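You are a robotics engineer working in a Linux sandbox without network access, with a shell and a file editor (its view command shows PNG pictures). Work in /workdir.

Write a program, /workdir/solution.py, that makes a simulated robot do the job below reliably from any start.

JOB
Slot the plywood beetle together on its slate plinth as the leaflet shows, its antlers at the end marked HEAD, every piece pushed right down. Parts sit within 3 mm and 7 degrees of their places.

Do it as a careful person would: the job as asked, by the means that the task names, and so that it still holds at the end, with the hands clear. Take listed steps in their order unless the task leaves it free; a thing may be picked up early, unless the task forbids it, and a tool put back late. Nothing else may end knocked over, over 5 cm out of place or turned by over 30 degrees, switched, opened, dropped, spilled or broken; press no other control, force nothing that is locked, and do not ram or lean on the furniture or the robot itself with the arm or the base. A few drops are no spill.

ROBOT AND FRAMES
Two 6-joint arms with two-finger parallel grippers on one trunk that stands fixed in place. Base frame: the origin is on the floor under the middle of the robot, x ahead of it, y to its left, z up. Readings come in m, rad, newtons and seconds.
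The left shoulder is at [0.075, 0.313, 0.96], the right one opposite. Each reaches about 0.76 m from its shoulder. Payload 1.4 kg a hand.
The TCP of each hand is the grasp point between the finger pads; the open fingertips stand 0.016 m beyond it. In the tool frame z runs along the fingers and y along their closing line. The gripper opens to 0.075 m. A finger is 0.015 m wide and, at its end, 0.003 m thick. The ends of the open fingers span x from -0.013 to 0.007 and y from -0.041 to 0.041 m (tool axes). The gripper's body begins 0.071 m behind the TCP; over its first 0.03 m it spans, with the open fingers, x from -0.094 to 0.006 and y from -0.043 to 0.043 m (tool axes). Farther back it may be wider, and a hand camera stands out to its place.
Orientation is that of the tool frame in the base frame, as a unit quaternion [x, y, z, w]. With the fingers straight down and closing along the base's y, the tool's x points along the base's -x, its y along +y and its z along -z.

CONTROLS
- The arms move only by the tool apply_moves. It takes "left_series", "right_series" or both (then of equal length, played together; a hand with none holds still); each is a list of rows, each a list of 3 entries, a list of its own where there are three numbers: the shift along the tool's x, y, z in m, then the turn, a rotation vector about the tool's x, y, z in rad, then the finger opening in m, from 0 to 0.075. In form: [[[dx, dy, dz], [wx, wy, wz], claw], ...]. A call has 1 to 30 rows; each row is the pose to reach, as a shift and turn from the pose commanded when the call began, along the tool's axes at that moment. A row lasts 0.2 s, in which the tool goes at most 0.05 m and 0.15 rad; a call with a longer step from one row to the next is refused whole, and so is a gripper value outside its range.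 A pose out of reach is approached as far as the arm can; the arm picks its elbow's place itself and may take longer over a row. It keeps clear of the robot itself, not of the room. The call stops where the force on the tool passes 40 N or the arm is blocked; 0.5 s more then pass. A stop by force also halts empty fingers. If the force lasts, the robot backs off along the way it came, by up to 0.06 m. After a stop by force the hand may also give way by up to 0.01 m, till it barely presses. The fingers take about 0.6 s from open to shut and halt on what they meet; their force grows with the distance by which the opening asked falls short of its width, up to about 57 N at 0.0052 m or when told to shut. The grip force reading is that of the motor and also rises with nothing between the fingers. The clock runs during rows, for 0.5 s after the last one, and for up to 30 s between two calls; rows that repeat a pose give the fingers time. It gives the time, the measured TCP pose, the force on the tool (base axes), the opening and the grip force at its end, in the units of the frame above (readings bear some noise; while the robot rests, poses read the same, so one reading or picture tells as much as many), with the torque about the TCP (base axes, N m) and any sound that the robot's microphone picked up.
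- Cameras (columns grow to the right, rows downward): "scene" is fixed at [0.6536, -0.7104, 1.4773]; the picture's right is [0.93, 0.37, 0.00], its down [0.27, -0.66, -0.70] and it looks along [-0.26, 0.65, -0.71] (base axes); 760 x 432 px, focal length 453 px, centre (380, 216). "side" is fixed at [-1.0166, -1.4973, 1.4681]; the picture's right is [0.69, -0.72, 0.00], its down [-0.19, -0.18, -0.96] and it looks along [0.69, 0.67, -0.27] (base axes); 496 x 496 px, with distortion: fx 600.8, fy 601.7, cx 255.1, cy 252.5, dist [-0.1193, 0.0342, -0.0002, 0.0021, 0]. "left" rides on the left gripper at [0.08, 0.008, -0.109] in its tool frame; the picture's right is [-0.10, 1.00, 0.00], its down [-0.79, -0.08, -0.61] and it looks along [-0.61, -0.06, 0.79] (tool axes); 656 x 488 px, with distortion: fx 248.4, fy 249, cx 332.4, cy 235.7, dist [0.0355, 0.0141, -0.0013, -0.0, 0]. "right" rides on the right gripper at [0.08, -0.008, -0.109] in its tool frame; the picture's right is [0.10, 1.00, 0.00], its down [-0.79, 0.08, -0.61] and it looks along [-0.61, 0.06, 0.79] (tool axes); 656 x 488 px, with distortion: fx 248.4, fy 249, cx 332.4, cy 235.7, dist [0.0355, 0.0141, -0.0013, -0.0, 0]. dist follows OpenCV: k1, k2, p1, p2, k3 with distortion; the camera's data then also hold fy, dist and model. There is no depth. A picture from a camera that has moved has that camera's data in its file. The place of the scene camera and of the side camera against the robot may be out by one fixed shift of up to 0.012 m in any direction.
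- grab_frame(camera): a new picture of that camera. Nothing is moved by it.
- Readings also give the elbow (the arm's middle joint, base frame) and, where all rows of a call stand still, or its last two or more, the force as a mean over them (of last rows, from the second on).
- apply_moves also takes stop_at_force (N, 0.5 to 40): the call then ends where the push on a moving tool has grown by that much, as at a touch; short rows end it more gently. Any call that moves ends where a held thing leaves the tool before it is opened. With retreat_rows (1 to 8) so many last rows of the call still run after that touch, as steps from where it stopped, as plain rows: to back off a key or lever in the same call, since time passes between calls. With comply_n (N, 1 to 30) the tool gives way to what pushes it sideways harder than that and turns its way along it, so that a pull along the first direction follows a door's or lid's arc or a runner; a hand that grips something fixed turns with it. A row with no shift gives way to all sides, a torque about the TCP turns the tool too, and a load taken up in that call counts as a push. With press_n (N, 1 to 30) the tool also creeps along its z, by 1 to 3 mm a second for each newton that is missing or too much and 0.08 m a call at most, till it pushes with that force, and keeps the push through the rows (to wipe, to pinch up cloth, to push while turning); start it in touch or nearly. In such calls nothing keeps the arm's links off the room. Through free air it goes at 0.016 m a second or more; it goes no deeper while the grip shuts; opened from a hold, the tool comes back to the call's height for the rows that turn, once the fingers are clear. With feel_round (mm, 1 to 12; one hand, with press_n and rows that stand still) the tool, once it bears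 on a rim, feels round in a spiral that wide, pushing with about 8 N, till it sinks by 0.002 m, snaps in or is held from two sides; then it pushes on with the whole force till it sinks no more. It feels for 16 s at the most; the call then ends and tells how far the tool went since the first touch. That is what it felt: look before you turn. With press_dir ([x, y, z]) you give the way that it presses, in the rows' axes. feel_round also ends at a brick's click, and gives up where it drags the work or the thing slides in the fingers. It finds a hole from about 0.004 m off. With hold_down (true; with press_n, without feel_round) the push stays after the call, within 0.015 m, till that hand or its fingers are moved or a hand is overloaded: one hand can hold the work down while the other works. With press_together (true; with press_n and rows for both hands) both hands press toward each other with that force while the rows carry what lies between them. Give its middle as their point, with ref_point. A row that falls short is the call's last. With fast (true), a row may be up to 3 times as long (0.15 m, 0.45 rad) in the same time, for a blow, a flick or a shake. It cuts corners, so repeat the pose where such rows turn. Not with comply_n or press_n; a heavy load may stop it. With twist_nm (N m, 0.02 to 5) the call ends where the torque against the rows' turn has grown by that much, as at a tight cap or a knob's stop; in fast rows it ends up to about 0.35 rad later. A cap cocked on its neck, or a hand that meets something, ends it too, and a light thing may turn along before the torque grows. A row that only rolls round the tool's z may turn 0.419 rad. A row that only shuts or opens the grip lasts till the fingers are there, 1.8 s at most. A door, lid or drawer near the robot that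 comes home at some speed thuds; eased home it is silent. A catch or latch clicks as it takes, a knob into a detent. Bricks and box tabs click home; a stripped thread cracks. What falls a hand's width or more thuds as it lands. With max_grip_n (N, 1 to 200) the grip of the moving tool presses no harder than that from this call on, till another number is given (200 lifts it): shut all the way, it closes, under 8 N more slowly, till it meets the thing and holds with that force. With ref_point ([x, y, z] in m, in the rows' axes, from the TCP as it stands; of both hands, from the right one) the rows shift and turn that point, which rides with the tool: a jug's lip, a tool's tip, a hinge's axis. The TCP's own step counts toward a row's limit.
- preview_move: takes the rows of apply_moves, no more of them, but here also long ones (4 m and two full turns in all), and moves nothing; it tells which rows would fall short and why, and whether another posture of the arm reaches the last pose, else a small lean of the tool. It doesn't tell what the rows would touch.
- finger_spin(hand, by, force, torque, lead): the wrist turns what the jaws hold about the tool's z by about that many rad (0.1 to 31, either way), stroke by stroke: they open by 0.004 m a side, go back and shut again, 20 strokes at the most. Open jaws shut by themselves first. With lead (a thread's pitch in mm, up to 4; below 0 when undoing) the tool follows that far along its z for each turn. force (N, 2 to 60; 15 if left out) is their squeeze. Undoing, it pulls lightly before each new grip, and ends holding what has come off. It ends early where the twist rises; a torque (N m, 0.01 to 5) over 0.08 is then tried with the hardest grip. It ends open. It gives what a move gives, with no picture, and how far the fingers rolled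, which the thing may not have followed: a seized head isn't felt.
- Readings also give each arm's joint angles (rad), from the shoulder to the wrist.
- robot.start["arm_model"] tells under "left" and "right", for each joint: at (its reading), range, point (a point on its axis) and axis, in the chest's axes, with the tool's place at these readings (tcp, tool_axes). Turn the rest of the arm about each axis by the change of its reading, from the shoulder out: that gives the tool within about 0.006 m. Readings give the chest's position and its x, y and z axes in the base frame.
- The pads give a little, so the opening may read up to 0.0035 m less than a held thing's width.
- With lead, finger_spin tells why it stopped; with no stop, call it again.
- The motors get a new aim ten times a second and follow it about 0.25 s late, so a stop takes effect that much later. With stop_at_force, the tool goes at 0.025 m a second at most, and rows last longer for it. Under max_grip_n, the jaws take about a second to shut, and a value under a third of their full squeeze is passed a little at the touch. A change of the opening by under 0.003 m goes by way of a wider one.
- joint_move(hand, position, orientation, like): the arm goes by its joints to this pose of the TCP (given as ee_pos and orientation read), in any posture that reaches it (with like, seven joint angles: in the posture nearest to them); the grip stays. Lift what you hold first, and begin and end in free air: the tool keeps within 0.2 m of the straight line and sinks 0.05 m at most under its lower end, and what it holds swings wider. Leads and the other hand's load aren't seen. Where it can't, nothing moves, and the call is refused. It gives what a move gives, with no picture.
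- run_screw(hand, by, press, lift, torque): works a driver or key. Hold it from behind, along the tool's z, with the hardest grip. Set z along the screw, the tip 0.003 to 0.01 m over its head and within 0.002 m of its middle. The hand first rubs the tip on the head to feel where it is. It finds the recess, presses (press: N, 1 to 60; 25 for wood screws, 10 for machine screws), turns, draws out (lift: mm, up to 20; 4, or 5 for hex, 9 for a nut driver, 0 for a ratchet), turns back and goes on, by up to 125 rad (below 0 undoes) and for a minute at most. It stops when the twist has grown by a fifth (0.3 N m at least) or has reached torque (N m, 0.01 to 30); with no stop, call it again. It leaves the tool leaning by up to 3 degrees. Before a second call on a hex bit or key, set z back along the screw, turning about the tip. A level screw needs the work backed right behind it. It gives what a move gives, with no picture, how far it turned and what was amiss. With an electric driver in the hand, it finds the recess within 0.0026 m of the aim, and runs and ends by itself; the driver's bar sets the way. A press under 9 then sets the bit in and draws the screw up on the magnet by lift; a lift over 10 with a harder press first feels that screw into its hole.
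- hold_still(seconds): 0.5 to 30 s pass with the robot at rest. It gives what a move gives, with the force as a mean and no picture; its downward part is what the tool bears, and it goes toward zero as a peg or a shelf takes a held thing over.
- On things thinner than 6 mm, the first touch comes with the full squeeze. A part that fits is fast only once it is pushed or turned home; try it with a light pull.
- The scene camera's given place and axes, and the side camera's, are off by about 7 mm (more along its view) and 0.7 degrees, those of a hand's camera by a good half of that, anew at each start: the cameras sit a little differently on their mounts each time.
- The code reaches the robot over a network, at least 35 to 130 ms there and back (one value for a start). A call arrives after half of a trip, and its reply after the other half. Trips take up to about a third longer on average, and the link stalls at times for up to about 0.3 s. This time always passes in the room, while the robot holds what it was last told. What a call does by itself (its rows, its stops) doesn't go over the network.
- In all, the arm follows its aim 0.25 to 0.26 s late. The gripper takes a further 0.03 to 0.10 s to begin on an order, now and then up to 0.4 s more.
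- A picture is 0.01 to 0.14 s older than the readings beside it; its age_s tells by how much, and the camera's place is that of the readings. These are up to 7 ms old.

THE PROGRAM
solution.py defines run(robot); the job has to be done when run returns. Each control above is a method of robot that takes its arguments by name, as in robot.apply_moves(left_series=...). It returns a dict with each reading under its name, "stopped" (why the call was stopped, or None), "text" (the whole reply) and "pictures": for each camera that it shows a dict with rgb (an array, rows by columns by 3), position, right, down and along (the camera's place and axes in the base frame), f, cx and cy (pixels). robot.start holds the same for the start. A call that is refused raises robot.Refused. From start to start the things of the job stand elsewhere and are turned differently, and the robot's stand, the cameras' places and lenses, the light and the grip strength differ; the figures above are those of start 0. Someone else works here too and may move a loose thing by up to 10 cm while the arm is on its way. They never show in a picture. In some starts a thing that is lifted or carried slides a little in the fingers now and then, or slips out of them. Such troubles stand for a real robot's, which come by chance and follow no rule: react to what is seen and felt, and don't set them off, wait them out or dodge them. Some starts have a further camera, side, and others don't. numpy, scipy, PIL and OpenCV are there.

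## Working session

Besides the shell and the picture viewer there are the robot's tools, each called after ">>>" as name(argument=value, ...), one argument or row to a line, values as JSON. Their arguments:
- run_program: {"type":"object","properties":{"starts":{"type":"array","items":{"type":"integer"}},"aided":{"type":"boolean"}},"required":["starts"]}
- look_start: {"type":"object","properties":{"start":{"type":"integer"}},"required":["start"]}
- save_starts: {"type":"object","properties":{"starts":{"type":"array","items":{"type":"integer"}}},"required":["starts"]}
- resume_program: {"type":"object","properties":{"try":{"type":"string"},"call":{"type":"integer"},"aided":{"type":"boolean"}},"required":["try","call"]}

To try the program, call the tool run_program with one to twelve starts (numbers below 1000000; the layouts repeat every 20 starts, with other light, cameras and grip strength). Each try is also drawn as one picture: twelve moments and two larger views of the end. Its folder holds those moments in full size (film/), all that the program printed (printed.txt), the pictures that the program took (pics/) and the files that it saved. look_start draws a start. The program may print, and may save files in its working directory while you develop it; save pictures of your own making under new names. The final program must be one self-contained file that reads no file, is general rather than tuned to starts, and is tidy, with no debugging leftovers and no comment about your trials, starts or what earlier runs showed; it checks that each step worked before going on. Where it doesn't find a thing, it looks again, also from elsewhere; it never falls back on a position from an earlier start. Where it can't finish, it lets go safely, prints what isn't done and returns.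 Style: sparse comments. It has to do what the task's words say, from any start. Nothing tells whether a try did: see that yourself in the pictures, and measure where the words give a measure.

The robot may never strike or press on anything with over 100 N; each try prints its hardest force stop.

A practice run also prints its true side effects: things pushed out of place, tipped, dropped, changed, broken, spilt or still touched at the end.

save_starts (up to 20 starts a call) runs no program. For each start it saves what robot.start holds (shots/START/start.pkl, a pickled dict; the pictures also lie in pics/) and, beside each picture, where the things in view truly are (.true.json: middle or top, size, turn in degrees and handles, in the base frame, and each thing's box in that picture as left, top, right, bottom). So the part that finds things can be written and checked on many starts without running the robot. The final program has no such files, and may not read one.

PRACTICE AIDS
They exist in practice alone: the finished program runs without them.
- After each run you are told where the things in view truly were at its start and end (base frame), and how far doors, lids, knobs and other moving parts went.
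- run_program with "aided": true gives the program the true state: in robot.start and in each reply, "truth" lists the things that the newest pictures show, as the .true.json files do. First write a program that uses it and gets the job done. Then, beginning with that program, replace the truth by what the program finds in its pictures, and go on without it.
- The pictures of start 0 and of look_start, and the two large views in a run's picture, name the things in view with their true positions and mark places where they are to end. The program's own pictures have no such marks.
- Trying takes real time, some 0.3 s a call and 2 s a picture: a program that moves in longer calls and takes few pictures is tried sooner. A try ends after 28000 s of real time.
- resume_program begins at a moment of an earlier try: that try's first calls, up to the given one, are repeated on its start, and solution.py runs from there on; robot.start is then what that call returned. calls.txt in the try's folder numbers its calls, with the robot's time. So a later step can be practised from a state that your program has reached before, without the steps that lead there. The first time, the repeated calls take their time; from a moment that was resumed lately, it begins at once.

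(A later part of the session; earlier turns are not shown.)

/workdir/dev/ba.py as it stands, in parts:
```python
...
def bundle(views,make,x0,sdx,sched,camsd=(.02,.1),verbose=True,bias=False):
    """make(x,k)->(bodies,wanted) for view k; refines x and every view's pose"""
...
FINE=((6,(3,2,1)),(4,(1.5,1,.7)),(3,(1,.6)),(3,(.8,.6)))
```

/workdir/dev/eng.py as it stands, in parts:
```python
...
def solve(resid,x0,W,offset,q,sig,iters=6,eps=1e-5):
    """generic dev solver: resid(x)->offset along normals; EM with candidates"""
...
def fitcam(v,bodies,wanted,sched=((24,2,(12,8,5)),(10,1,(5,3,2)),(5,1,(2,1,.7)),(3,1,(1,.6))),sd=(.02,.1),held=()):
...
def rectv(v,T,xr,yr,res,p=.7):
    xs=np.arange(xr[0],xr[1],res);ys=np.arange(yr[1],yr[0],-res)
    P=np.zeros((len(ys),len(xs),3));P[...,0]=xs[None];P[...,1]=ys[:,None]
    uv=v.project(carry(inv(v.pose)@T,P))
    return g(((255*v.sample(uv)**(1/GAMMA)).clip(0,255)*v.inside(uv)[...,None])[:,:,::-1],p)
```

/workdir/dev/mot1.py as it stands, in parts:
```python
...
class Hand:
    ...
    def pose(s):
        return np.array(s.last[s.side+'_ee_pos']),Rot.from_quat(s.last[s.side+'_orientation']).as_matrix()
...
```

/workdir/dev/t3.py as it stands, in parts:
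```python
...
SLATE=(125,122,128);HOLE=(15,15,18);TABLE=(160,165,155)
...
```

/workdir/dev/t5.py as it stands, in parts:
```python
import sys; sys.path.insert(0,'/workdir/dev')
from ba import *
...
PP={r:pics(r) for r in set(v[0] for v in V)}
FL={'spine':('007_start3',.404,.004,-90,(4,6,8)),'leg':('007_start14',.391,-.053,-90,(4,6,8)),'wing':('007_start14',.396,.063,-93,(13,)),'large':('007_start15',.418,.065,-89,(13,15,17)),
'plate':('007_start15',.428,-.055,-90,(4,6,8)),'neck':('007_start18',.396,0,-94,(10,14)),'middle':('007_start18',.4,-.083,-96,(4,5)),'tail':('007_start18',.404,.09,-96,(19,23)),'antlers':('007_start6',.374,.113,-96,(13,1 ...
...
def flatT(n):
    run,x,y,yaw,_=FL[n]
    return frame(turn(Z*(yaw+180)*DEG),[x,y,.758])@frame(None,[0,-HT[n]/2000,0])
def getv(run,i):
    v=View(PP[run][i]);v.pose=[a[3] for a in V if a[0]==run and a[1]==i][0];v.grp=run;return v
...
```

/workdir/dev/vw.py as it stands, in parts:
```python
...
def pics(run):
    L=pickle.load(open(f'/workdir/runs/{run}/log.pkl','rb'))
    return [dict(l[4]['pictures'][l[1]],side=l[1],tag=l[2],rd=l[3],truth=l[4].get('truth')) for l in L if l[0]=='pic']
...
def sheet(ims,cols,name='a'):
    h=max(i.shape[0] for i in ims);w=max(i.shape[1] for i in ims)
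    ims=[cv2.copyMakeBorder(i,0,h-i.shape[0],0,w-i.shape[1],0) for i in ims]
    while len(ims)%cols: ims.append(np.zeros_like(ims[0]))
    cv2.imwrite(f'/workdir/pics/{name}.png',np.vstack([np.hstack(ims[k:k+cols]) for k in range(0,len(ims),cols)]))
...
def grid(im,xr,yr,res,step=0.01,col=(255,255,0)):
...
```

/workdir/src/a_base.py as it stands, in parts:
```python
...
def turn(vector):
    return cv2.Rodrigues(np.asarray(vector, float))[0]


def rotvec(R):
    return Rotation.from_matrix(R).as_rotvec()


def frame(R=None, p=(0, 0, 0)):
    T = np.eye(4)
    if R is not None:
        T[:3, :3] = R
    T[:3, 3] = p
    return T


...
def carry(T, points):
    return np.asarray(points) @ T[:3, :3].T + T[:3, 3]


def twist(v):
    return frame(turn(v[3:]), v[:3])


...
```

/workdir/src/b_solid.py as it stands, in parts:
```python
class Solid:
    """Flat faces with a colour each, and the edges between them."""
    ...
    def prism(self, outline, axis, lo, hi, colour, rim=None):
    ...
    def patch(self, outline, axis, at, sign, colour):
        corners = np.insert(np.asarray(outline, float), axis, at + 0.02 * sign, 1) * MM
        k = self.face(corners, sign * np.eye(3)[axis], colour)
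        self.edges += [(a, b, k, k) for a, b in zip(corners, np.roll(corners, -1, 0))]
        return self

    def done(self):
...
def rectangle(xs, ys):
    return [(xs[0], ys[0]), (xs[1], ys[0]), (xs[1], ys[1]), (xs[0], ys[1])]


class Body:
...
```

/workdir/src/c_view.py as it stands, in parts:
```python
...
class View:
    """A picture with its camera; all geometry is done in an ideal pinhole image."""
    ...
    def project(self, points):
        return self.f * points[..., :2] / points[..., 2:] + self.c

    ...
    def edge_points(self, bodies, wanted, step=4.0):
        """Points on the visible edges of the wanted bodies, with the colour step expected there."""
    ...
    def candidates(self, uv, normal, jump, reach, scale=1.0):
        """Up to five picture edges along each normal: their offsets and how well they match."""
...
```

View /workdir/pics/a.png

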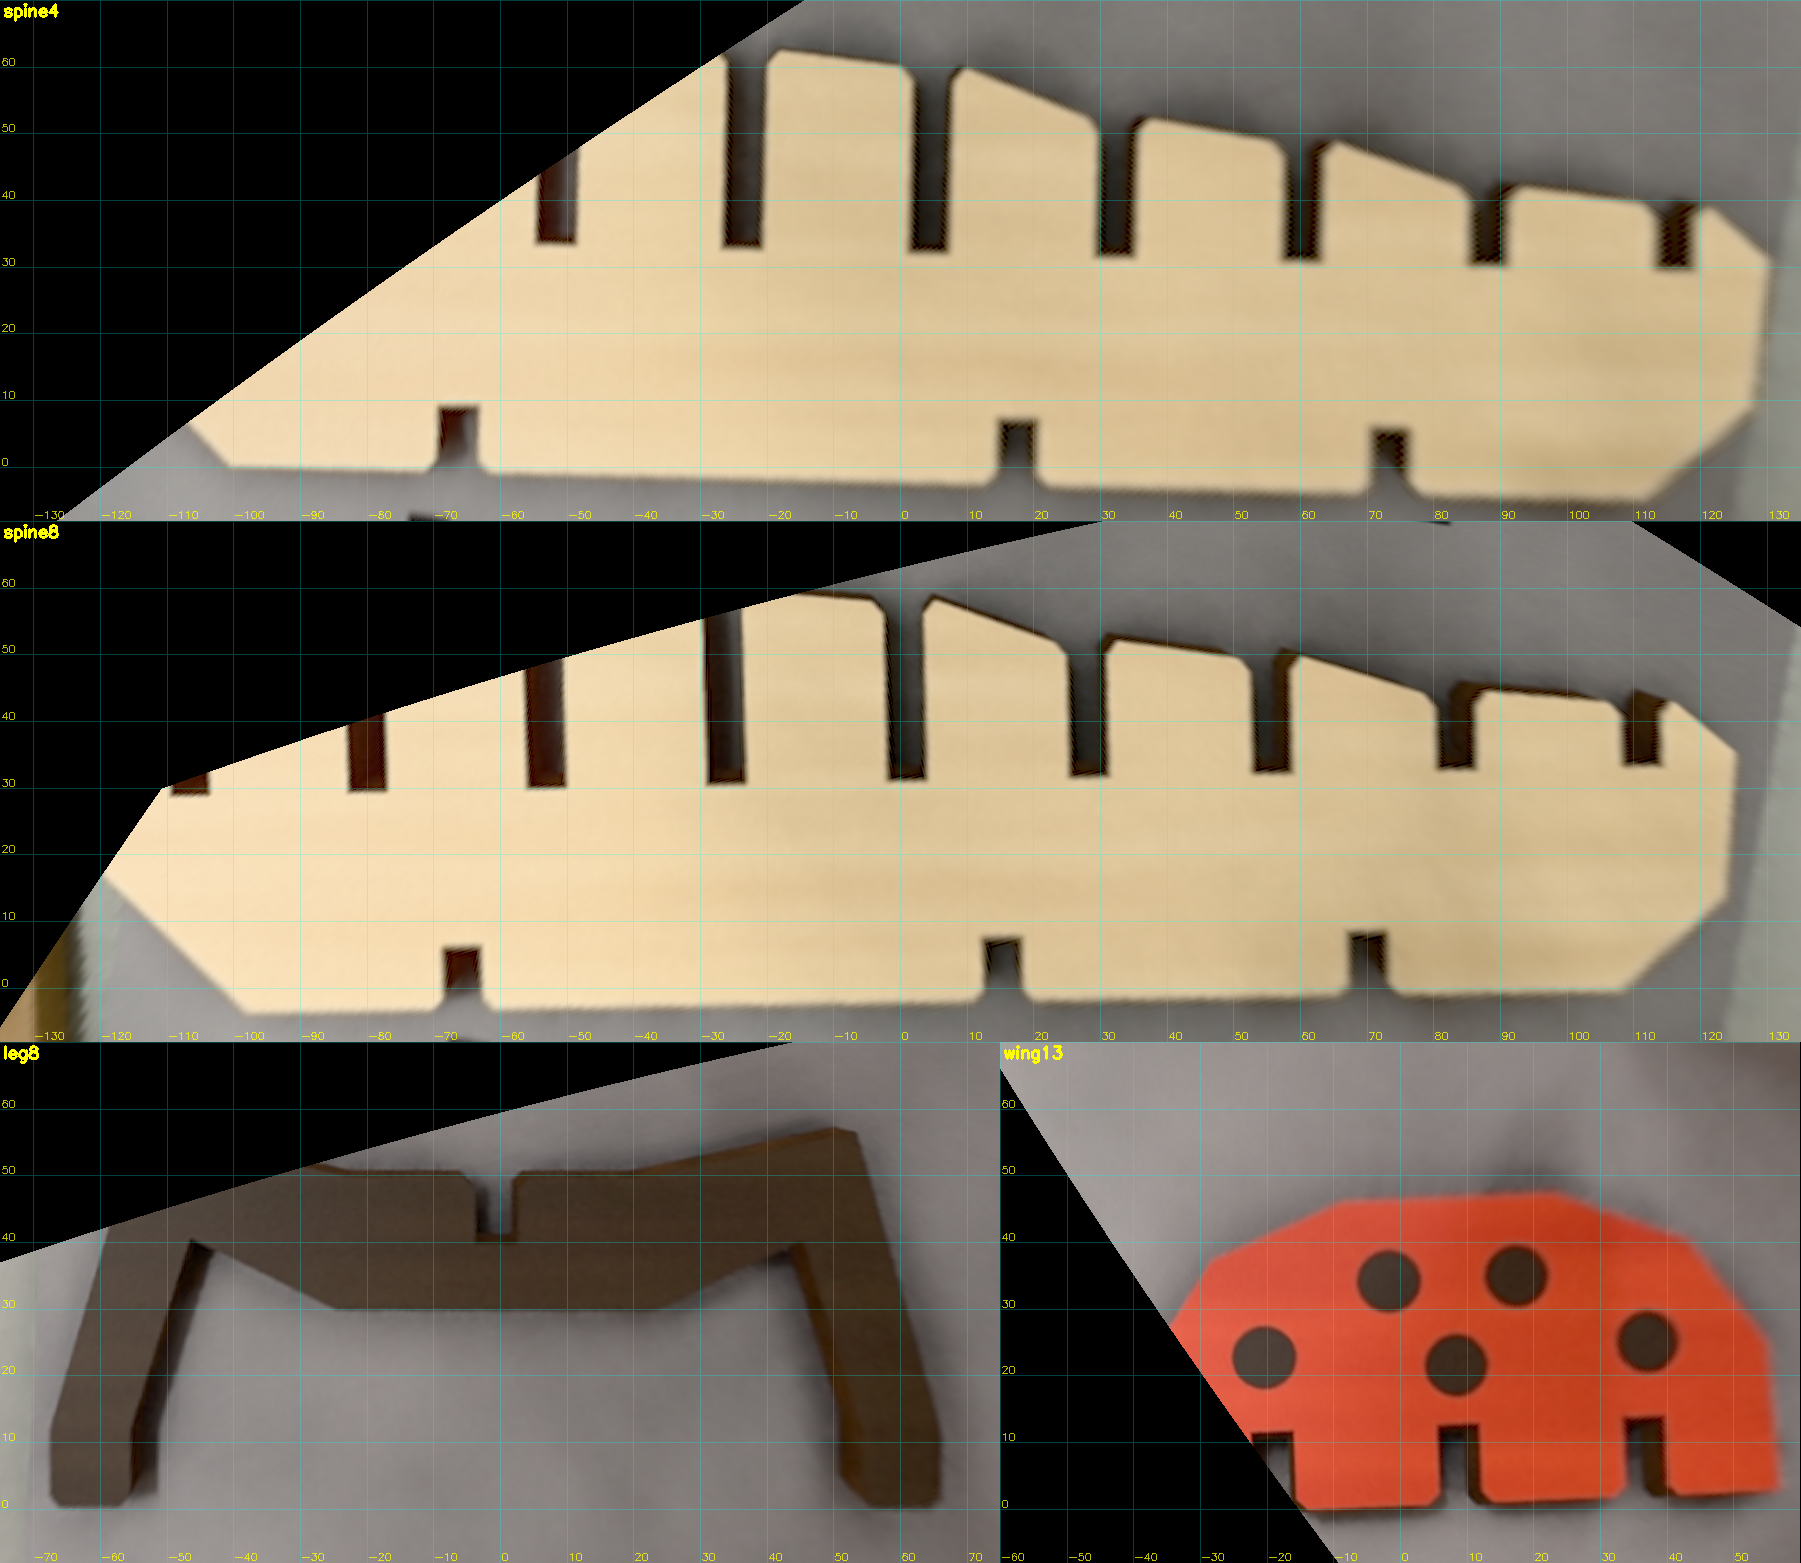

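View /workdir/pics/b.png

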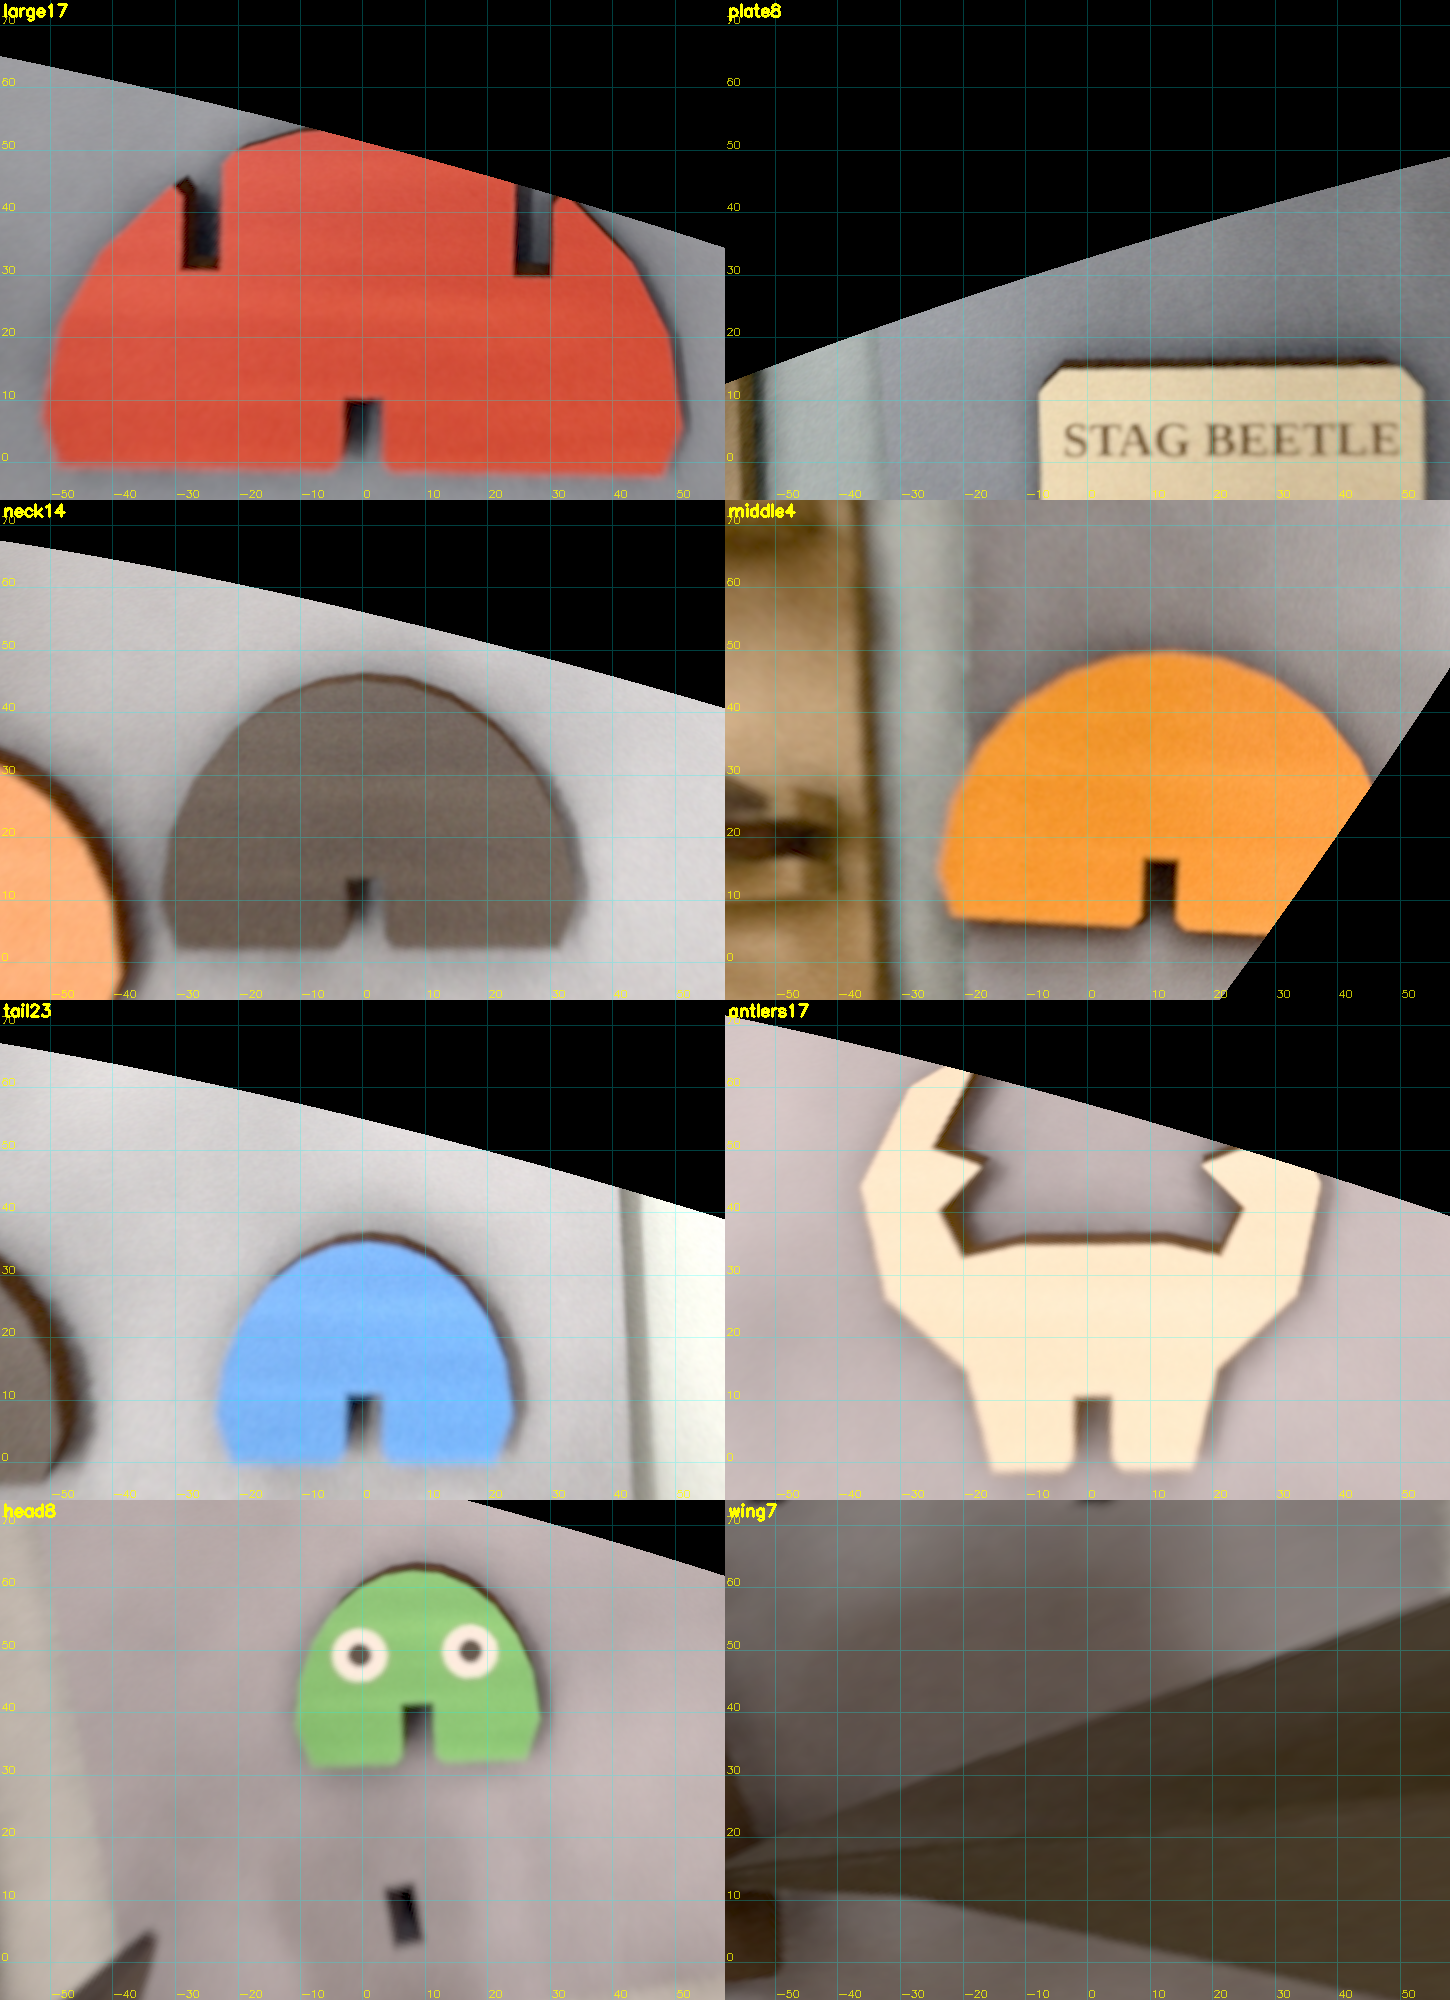

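```bash
cd /workdir; cat > dev/shapes.py <<'EOF'
from ba import *
RIM=(95,62,40);SLATE=(128,125,130);HOLE=(15,15,18);TABLE=(165,170,160);MDF=(190,150,95);RAIL=(185,155,105)
COL=dict(spine=(225,195,140),leg=(62,44,32),wing=(200,55,30),large=(200,60,35),middle=(225,135,35),neck=(58,48,40),tail=(60,105,185),head=(85,140,60),antlers=(225,195,140),plate=(220,195,135))
def slot(x,mouth,floor,w,c):
    s=np.sign(floor-mouth)
    return [(x-w-c,mouth),(x-w,mouth+s*c),(x-w,floor),(x+w,floor),(x+w,mouth+s*c),(x+w+c,mouth)]
def mirror(h): return list(h)+[(-x,z) for x,z in h[::-1] if x!=0]
def dome(a,b,z0,k,n): return [(a*k,0)]+[(a*np.cos(t),z0+b*np.sin(t)) for t in np.linspace(0,np.pi/2,n+1)[:-1]]+[(0,z0+b)]
INIT=dict(
 spine=[3.3,1.6,10,34,-108,-124,14,-126,36,44,46,52,55,62,64,62,54,44,126,38,126,22,100],
 leg=[3.3,1.6,41,51,55,67,1.5,12,54,57,20,44,40,24,30],
 wing=[3.3,1.6,12,48,46,22,36,38,17,46],
 large=[3.3,1.6,12,52,48,8,.94,27,32,50,45],
 middle=[3.3,1.6,12,40,39,8,.94],neck=[3.3,1.6,12,36,37,8,.94],tail=[3.3,1.6,12,26,30,8,.94],head=[3.3,1.6,12,24,30,8,.94],
 antlers=[3.3,1.6,12,17,21,16,33,28,37,46,30,62,16,69,25,52,18,49,25,42,21,35,12,37],
 plate=[35,36,4,1.5])
def outline(n,p,N=8):
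    w,c=p[:2]
    if n=='spine':
        o=[(p[4],0)]+sum([slot(x,0,p[2],w,c) for x in(-70,-14,70)],[])+[(p[22],0),(p[20],p[21]),(p[18],p[19])]
        for i in range(8,-1,-1): o+=slot(28*i-112,p[9+i],p[3],w,c)[::-1]
        return o+[(p[7],p[8]),(p[5],p[6])]
    if n=='leg':
        _,_,fl,top,a,b,ch,k,kx,kz,sx,ux,uz,vx,vz=p
        return mirror([(vx,vz),(ux,uz),(a,k),(a,ch),(a+ch,0),(b-ch,0),(b,ch),(b,k),(kx,kz),(sx,top)]+slot(0,top,fl,w,c)[:2:-1])
    if n=='wing':
        return mirror(slot(0,0,p[2],w,c)[3:]+slot(28,0,p[2],w,c)+[(p[3],0),(p[4],p[5]),(p[6],p[7]),(p[8],p[9])])
    if n=='plate':
        a,h,t,b=p;return mirror([(a-b,0),(a,b),(a,h-t),(a-t,h)])
    base=slot(0,0,p[2],w,c)[3:]
    if n=='antlers': return mirror(base+[(p[3],0)]+list(np.reshape(p[4:],(-1,2))))
    d=dome(*p[3:7],N)
    if n=='large':
        x,fl,hi,lo=p[7:]
        d=[q for q in d if q[0]>33]+[(x+w+c,lo),(x+w,lo-c),(x+w,fl),(x-w,fl),(x-w,hi-c),(x-w-c,hi)]+[q for q in d if q[0]<=21]
    return mirror(base+d)
def circle(x,z,r): return [(x+r*np.cos(t),z+r*np.sin(t)) for t in np.arange(10)*np.pi/5]
def part(n,p,N=8):
    return Solid().prism(outline(n,p,N),1,-3,3,COL[n],RIM).done()
def plinth():
    s=Solid().box((-130,130),(-85,85),(-12,0),SLATE,(95,92,97))
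    for x in (-70,-14,70):
        for y in (-61,61): s.patch(rectangle((x-3.5,x+3.5),(y-6.6,y+6.6)),2,0,1,HOLE)
    return s.patch(rectangle((-7.5,63.5),(-74.5,-67.5)),2,0,1,HOLE).done()
table=Body('table',Solid().box((0,1200),(-1000,1000),(700,740),TABLE).done(),np.eye(4))
EOF
cat > dev/t6.py <<'EOF'
import sys; sys.path.insert(0,'/workdir/dev')
from shapes import *
from t5 import FL,flatT,getv,V,PP
rng=np.random.default_rng(0)
PL=plinth();out={};ims=[]
LIE=frame(turn(-X*np.pi/2),[0,0,-.003])
GOOD=dict(spine=(4,(3,-2,-1.3)),leg=(8,(-1,0,0)),wing=(13,(8.5,.5,2)),large=(17,(0,-1.5,-.5)),plate=(6,(0,0,0)),neck=(14,(0,2,0)),middle=(4,(11,5,-3)),tail=(23,(0,0,0)),antlers=(17,(0,-1,0)),head=(5,(0,0,0)))
def multistart(v,bodies,wanted,n=25):
    best=None;cands=[v.pose,v.told]+[v.told@twist(np.r_[rng.normal(0,.005,3),rng.normal(0,3*DEG,3)]) for _ in range(n)]
    for c in cands:
        v.pose=c
        try: r=fitcam(v,bodies,wanted,sched=((20,2,(10,6,4)),(8,1,(3,2,1)),(4,1,(1,.7))),sd=(.01,.05))
        except Exception: continue
        if best is None or r[0]**.7*r[1]>best[0]: best=(r[0]**.7*r[1],v.pose,r)
    v.pose=best[1];return best[2]
for n in sys.argv[1:]:
    run=FL[n][0];pl=Body('p',PL,[a[4] for a in V if a[0]==run][0])
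    ids=[i for i,c in enumerate(PP[run]) if c['tag']=='flat '+n]
    flip=frame(turn(Z*np.pi)) if n=='spine' else np.eye(4)
    P=lambda x:flatT(n)@frame(turn(Z*x[2]*DEG),[x[0]*MM,x[1]*MM,0])@LIE@flip
    sol=part(n,INIT[n])
    res=[]
    for i in ids:
        v=getv(run,i);multistart(v,[table,pl],[pl],12)
        for dx in ((0,) if n!='plate' else (-20,-10,0,10,20)):
          for dy in ((0,) if n!='plate' else (-10,0,10)):
            x=np.array(GOOD[n][1],float)+(dx,dy,0)
            for reach,sc,sig in ((24,2,(12,8,5)),(10,1,(5,3,2)),(4,1,(1.5,1))):
                b=Body(n,sol,P(x));idx,loc,uv,nn,jump,e,t=v.edge_points([table,pl,b],[b])
                if len(uv)<20: w=np.zeros((1,1));break
                off,q=v.candidates(uv,nn,jump,reach,sc)
                x,w,d=solve(lambda x:((v.project(carry(inv(v.pose)@P(x),loc))-uv)*nn).sum(1),x,np.eye(3)*1e-2,off,q,sig)
            res.append((w.sum(1).mean(),i,x))
    x=max(res,key=lambda a:a[0])[2]
    views=[]
    for i in ids:
        v=getv(run,i);b=Body(n,sol,P(x));r=multistart(v,[table,pl,b],[pl,b])
        if r[1]>.33: views.append(v)
    def make(z,grp):
        b=Body(n,part(n,z[3:]),P(z[:3]));return [table,pl,b],[pl,b]
    z,sd=bundle(views,make,np.r_[x,INIT[n]],[3,3,3]+[.03 if a==.94 else 1.5 for a in INIT[n]],((10,(5,3,2)),)+FINE,verbose=False,bias=True)
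    print(n,len(views),z[:3],list(z[3:].round(2).tolist()),'\n   sd',sd[3:],[np.round(v.stat[1:],2).tolist() for v in views])
    out[n]=z
    v=views[-1] if n!='spine' else views[0]
    xr=(-.075,.075) if n!='spine' else (-.135,.135)
    T=P(z[:3])@flip@inv(LIE);res=(xr[1]-xr[0])/750
    im=np.ascontiguousarray(rectv(v,T,xr,(-.005,.072),res))
    o=np.array(outline(n,z[3:]))*MM*(-1 if n=='spine' else 1,1)
    cv2.polylines(im,[np.round(np.c_[(o[:,0]-xr[0])/res,(.072-o[:,1])/res]*16).astype(np.int32)],True,(0,255,0),1,cv2.LINE_AA,4);ims.append(im)
sheet(ims,2)
EOF
time python3 dev/t6.py spine leg wing large plate neck middle tail antlers head
```

```text
spine 5 [ 3.4  -2.29 -1.32] [3.24, 1.74, 9.96, 34.07, -108.02, -123.92, 14.14, -125.98, 36.12, 44.11, 46.12, 52.08, 55.08, 62.05, 64.12, 62.07, 55.03, 44.0, 126.0, 38.0, 126.07, 21.93, 103.94] 
   sd [0.01 0.03 0.05 0.03 0.29 0.21 0.33 0.17 0.2  0.06 0.05 0.04 0.04 0.04 0.05 0.08 0.18 1.5  1.5  1.5  1.07 1.06 0.17] [[0.58, 0.21, 0.09], [0.54, 0.19, 0.02], [0.59, 0.17, 0.04], [0.41, 0.34, 0.07], [0.5, 0.25, 0.16]]
leg 5 [-0.86 -0.51 -0.34] [3.12, 1.63, 40.1, 49.99, 54.71, 66.94, 1.66, 12.26, 53.95, 56.99, 21.5, 41.78, 38.62, 19.58, 27.6] 
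   sd [0.04 0.07 0.09 0.06 0.06 0.04 0.12 0.16 0.04 0.07 0.17 0.06 0.07 0.11 0.06] [[0.38, 0.37, -0.01], [0.44, 0.3, -0.02], [0.54, 0.28, -0.12], [0.45, 0.27, -0.02], [0.41, 0.29, -0.03]]
wing 1 [9.08 0.57 2.32] [3.31, 1.54, 12.01, 48.0, 46.97, 21.97, 35.98, 37.94, 16.05, 45.89] 
   sd [0.03 0.11 0.05 0.19 0.2  0.42 0.17 0.14 0.28 0.06] [[0.61, 0.24, -0.11]]
large 5 [-0.62 -0.78 -0.97] [3.29, 1.55, 11.9, 51.58, 48.8, 7.0, 0.94, 26.8, 31.83, 51.17, 45.73] 
   sd [0.01 0.05 0.05 0.05 0.19 0.18 0.   0.02 0.04 0.11 0.05] [[0.44, 0.24, -0.11], [0.33, 0.55, -0.03], [0.49, 0.2, -0.08], [0.51, 0.26, -0.02], [0.53, 0.41, -0.1]]
plate 5 [  6.67 -10.29  -0.52] [35.05, 38.13, 4.02, 1.56] 
   sd [0.02 0.03 0.05 0.11] [[0.47, 0.27, 0.13], [0.5, 0.24, 0.03], [0.58, 0.27, 0.02], [0.52, 0.2, 0.02], [0.57, 0.2, 0.12]]
neck 4 [ 0.8  -1.79  0.2 ] [3.2, 3.87, 12.08, 36.08, 37.07, 10.62, 0.89] 
   sd [0.05 0.1  0.11 0.06 0.2  0.2  0.  ] [[0.34, 0.43, -0.23], [0.38, 0.29, -0.18], [0.41, 0.31, -0.07], [0.35, 0.29, -0.02]]
middle 2 [-0.39 -0.83  0.69] [3.24, 1.62, 12.09, 39.92, 38.92, 8.18, 0.93] 
   sd [0.04 0.13 0.08 0.08 0.21 0.2  0.  ] [[0.52, 0.23, -0.12], [0.49, 0.29, -0.05]]
tail 3 [-0.15  1.16  0.61] [3.24, 1.65, 11.84, 25.85, 29.8, 8.16, 0.9] 
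   sd [0.03 0.11 0.07 0.04 0.17 0.16 0.  ] [[0.35, 0.23, -0.15], [0.41, 0.23, -0.09], [0.4, 0.21, -0.04]]
antlers 4 [ 0.42 -0.8   0.71] [3.2, 1.6, 12.06, 16.08, 20.08, 16.04, 33.13, 28.07, 37.1, 46.05, 29.05, 62.21, 16.82, 69.13, 25.85, 52.14, 17.77, 49.1, 24.82, 42.21, 21.02, 34.24, 11.68, 36.23] 
   sd [0.03 0.09 0.06 0.05 0.06 0.09 0.05 0.09 0.04 0.11 0.1  0.11 0.06 0.07 0.06 0.07 0.05 0.05 0.05 0.07 0.06 0.05 0.17 0.04] [[0.41, 0.24, -0.11], [0.5, 0.22, -0.05], [0.53, 0.22, 0.06], [0.5, 0.2, -0.04]]
head 3 [ 0.18 -2.96  0.47] [3.22, 3.67, 14.15, 23.65, 29.19, 10.8, 0.86] 
   sd [0.04 0.1  0.08 0.04 0.19 0.18 0.01] [[0.37, 0.4, -0.06], [0.47, 0.24, -0.11], [0.41, 0.28, 0.02]]
real	1m21.995s
user	1m21.703s
sys	0m0.404s
```

View /workdir/pics/a.png

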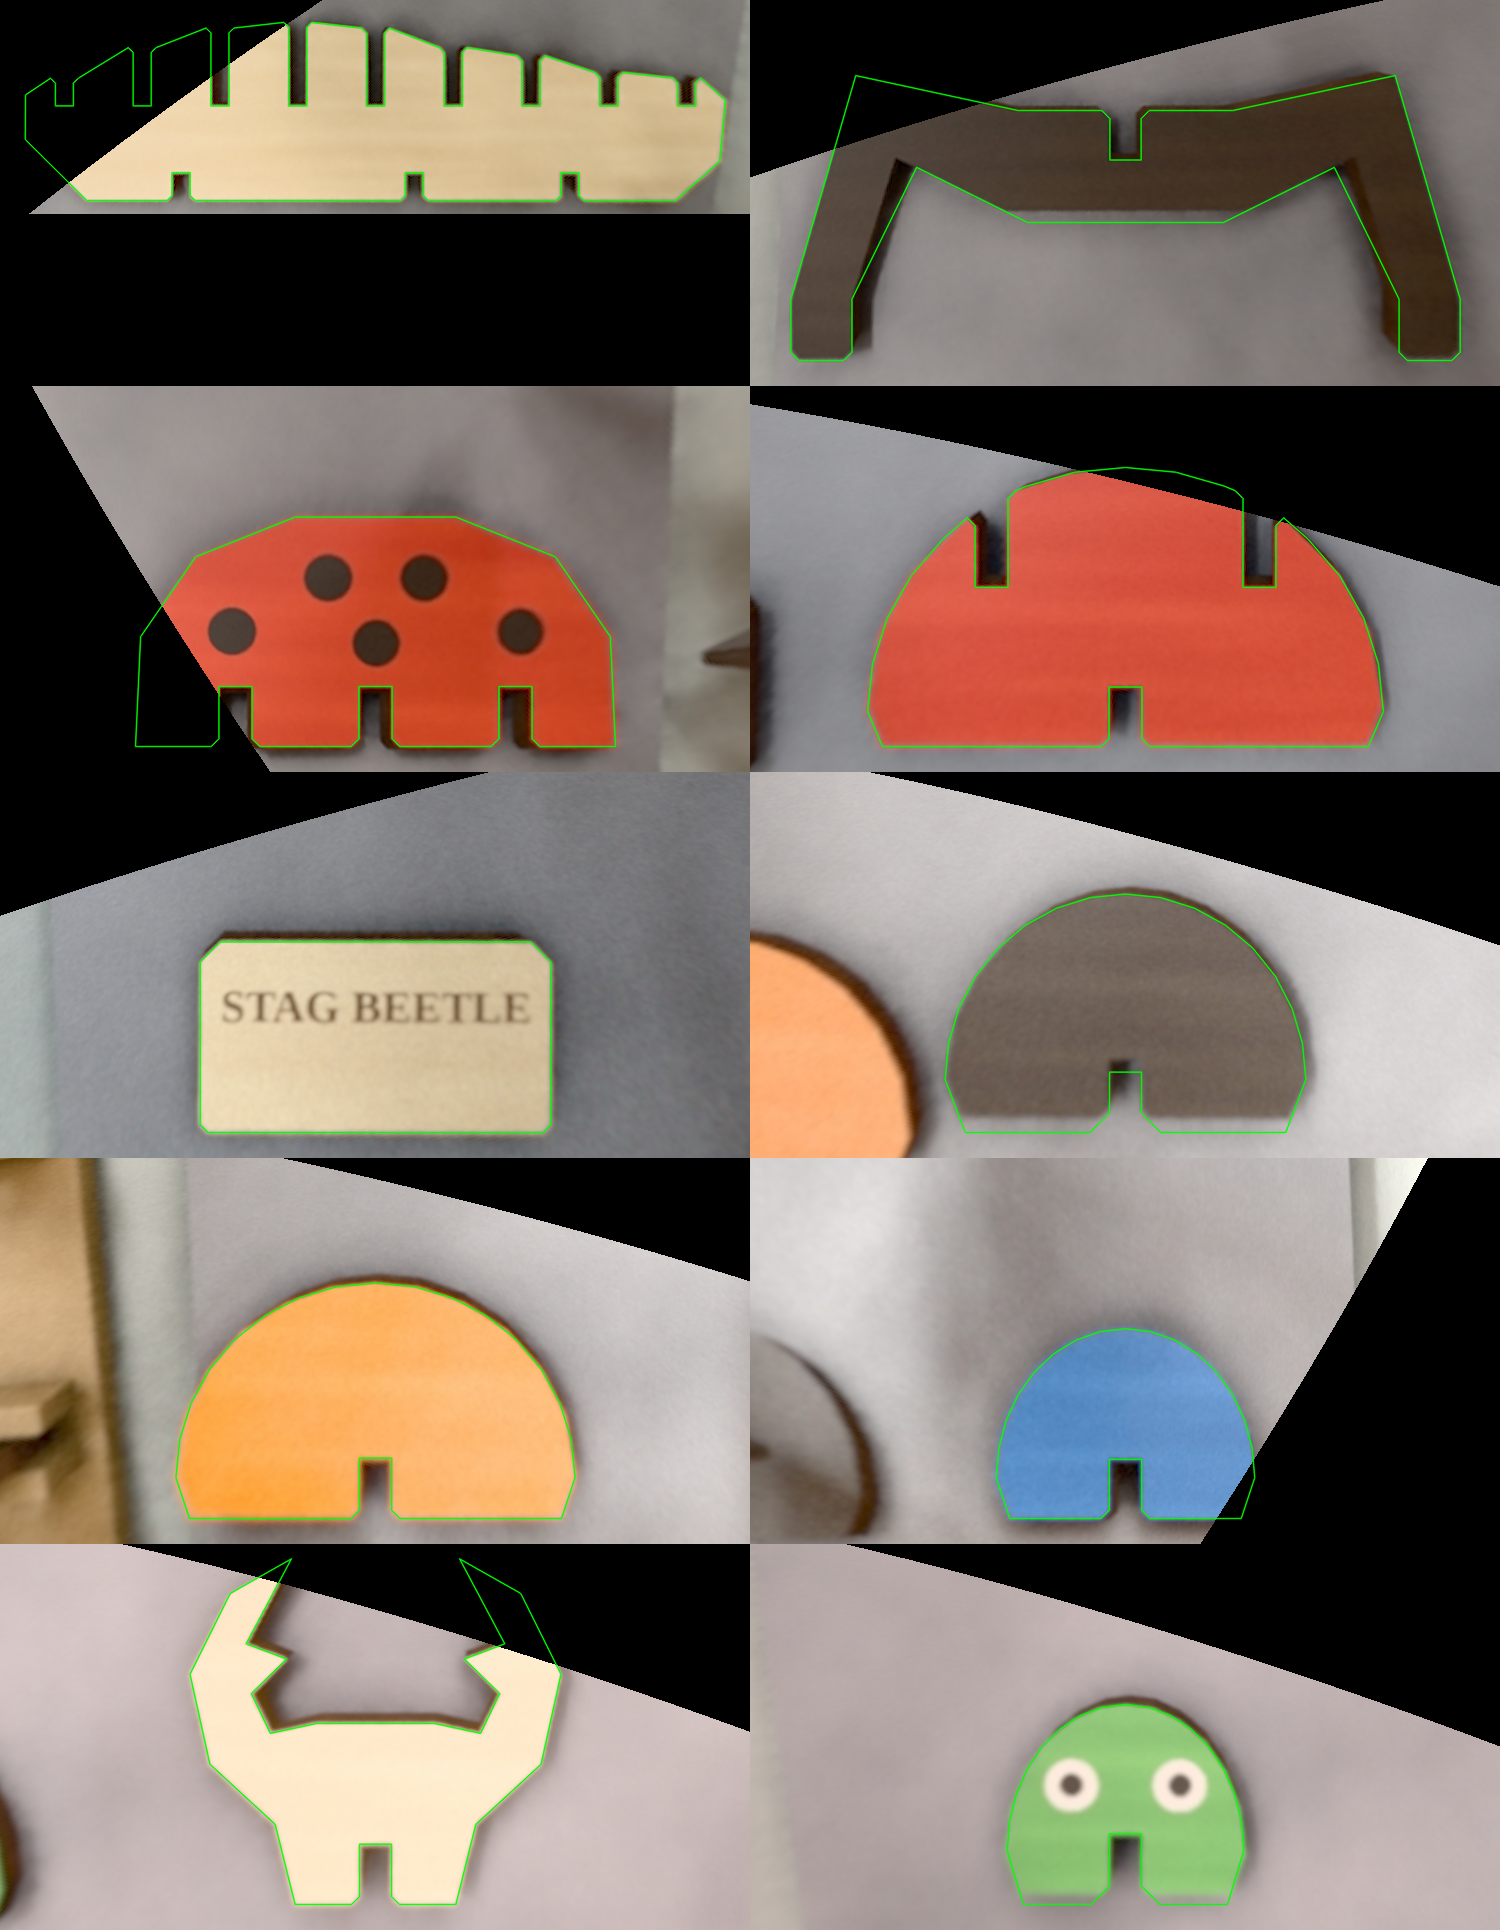

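```bash
cd /workdir; cat >> dev/shapes.py <<'EOF'
INIT.update(spine=[3.3,1.6,10,34,-108,-124,14,-126,36,44,46,52,55,62,64,62,55,44,126,34,126,22,104],
 leg=[3.3,1.6,40,50,55,67,1.6,12,54,57,22,46,40,24,30],wing=[3.3,1.6,12,48,47,22,36,38,16,46],large=[3.3,1.6,12,52,48,8,49/52,27,32,51.3,45.8],
 middle=[3.3,1.6,12,40,39,8,37/40],neck=[3.3,1.6,12,36,37,8,33/36],tail=[3.3,1.6,12,26,30,8,23/26],head=[3.3,1.6,12,24,30,8,21/24],
 antlers=[3.3,1.6,12,16,20,16,33,28,37,46,29,62,17,69,26,52,18,49,25,42,21,34,12,36],plate=[35,38,4,1.6])
KIT={'right':[('leg',435,-225),('leg',505,-225),('leg',575,-225),('spine',650,-280),('plate',435,-360),('wing',505,-360),('wing',575,-360)],
'left':[('middle',435,250),('middle',490,250),('large',545,250),('large',600,250),('large',655,250),('head',460,370),('tail',525,370),('neck',590,370),('antlers',655,370)]}
SOL={n:part(n,INIT[n]) for n in INIT}
def kit(side,ox,oy,sol=SOL): return [Body(n,sol[n],frame(turn(-Z*np.pi/2),[x*MM+ox,y*MM+oy,.746])) for n,x,y in KIT[side]]
rng=np.random.default_rng(0)
def multistart(v,bodies,wanted,n=25,base=None):
    best=None;base=v.told if base is None else base
    cands=[v.pose,base]+[base@twist(np.r_[rng.normal(0,.004,3),rng.normal(0,2.5*DEG,3)]) for _ in range(n)]
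    for c in cands:
        v.pose=c
        try: r=fitcam(v,bodies,wanted,sched=((20,2,(10,6,4)),(8,1,(3,2,1)),(4,1,(1,.7))),sd=(.01,.05))
        except Exception: continue
        if best is None or r[0]**.7*r[1]>best[0]: best=(r[0]**.7*r[1],v.pose,r)
    v.pose=best[1];return best[2]
EOF
cat > dev/t7.py <<'EOF'
import sys; sys.path.insert(0,'/workdir/dev')
from shapes import *
P=pics('005_start11');out={}
for i in range(4,32):
    c=P[i];v=View(c);side=c['side']
    k=kit(side,-.1,0)
    board=Body('b',Solid().box((310,585),(-410,-150) if side=='right' else (190,420),(740,746),MDF).done(),np.eye(4))
    r=multistart(v,[table,board]+k,k,12)
    d=v.pose@inv(v.told);tcp=np.array(c['rd'][side+'_ee_pos'])
    print(i,side,np.array(r),(carry(d,tcp)-tcp)*1000,rotvec(d[:3,:3])/DEG);out[i]=v.pose
pickle.dump(out,open('dev/rackposes.pkl','wb'))
EOF
time python3 dev/t7.py
```

```text
4 right [764.     0.55   0.35] [-4.69 -0.34  5.38] [ 0.68 -3.39 -3.14]
5 right [1023.      0.56    0.34] [-5.69 -0.24  7.74] [ 1.97 -3.45 -3.25]
6 right [927.     0.53   0.35] [-6.05 -3.39  6.88] [ 0.88 -3.2  -3.11]
7 right [967.     0.61   0.33] [-6.42 -0.88  7.58] [ 1.85 -3.34 -3.23]
8 right [929.     0.61   0.3 ] [-5.87 -2.02  7.28] [ 1.01 -3.13 -3.1 ]
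9 right [503.     0.65   0.26] [-8.15 -0.52  8.8 ] [ 2.5  -2.97 -2.79]
10 right [577.     0.6    0.32] [-7.89  0.88  8.6 ] [ 2.23 -2.92 -2.73]
11 right [508.     0.6    0.35] [-7.74 -0.23  8.66] [ 1.89 -2.71 -2.81]
12 right [821.     0.53   0.37] [-3.72 -1.76  3.8 ] [-0.13 -3.37 -3.54]
13 right [916.     0.56   0.3 ] [0.49 0.13 5.07] [-1.21 -3.79 -3.12]
14 right [801.     0.57   0.35] [ 0.27 -1.89  4.58] [-1.48 -3.47 -3.24]
15 right [989.     0.43   0.37] [-2.12 -7.59  6.33] [-0.68 -2.48 -3.56]
16 right [1016.      0.45    0.34] [-1.74 -6.44  7.09] [-0.87 -2.68 -3.24]
17 right [852.     0.56   0.34] [-1.99 -3.46  6.12] [ 0.07 -2.85 -3.53]
18 right [1010.      0.52    0.35] [1.05 0.86 5.44] [-0.9  -4.02 -3.13]
19 left [565.     0.44   0.42] [4.69 2.72 2.25] [-0.86 -2.19 -2.14]
20 left [654.     0.43   0.42] [4.6  0.69 4.49] [-0.5  -2.   -2.35]
21 left [692.     0.42   0.38] [5.01 2.32 5.22] [ 0.29 -2.39 -2.44]
22 left [656.     0.54   0.37] [4.47 1.9  4.95] [-0.36 -2.02 -2.32]
23 left [701.     0.53   0.33] [4.59 2.11 5.  ] [ 0.09 -2.28 -2.51]
24 left [534.     0.57   0.32] [3.28 2.71 6.1 ] [ 0.11 -1.9  -2.36]
25 left [437.    0.6   0.3] [3.38 2.1  6.58] [ 0.56 -2.14 -2.41]
26 left [623.     0.43   0.38] [5.15 2.72 0.08] [-1.27 -2.38 -1.93]
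27 left [828.     0.47   0.38] [-1.37  2.27  1.16] [-0.95 -2.48 -2.29]
28 left [534.     0.5    0.39] [-1.12  3.4   0.94] [-0.61 -2.72 -2.18]
29 left [698.     0.41   0.42] [ 4.74 -3.97 -0.04] [-1.17 -1.84 -1.93]
30 left [617.     0.49   0.38] [ 4.26 -6.08  0.16] [-1.37 -1.57 -2.02]
31 left [652.     0.5    0.37] [ 4.27 -7.09 -0.22] [-1.47 -1.57 -1.97]
real	0m28.340s
user	0m28.349s
sys	0m0.112s
```

```bash
cd /workdir; cat > dev/t8.py <<'EOF'
import sys; sys.path.insert(0,'/workdir/dev')
from shapes import *
P=pics('005_start11');PO=pickle.load(open('dev/rackposes.pkl','rb'))
def gv(i):
    v=View(P[i]);v.pose=PO[i];return v
def top(i,z,xr,yr,res=.0004): return lab(grid(rectv(gv(i),frame(None,[-.1,0,z]),xr,yr,res),xr,yr,res,.02),f'{i} z={z}')
def front(i,x,xr,yr,res=.0004): return lab(grid(rectv(gv(i),frame(np.array([Y,Z,X]).T,[x-.1,0,.746]),xr,yr,res),xr,yr,res,.01),f'{i} x={x}')
a=np.hstack([top(13,.746,(.39,.71),(-.44,-.13)),top(15,.746,(.39,.71),(-.44,-.13))])
b=np.hstack([top(27,.746,(.39,.71),(.16,.44)),top(29,.746,(.39,.71),(.16,.44))])
c=np.hstack([front(10,.641,(-.44,-.12),(-.01,.07)),front(6,.426,(-.44,-.12),(-.01,.07))])
sheet([np.vstack([a,b,c])],1)
EOF
python3 dev/t8.py
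```

```text
(no output)
```

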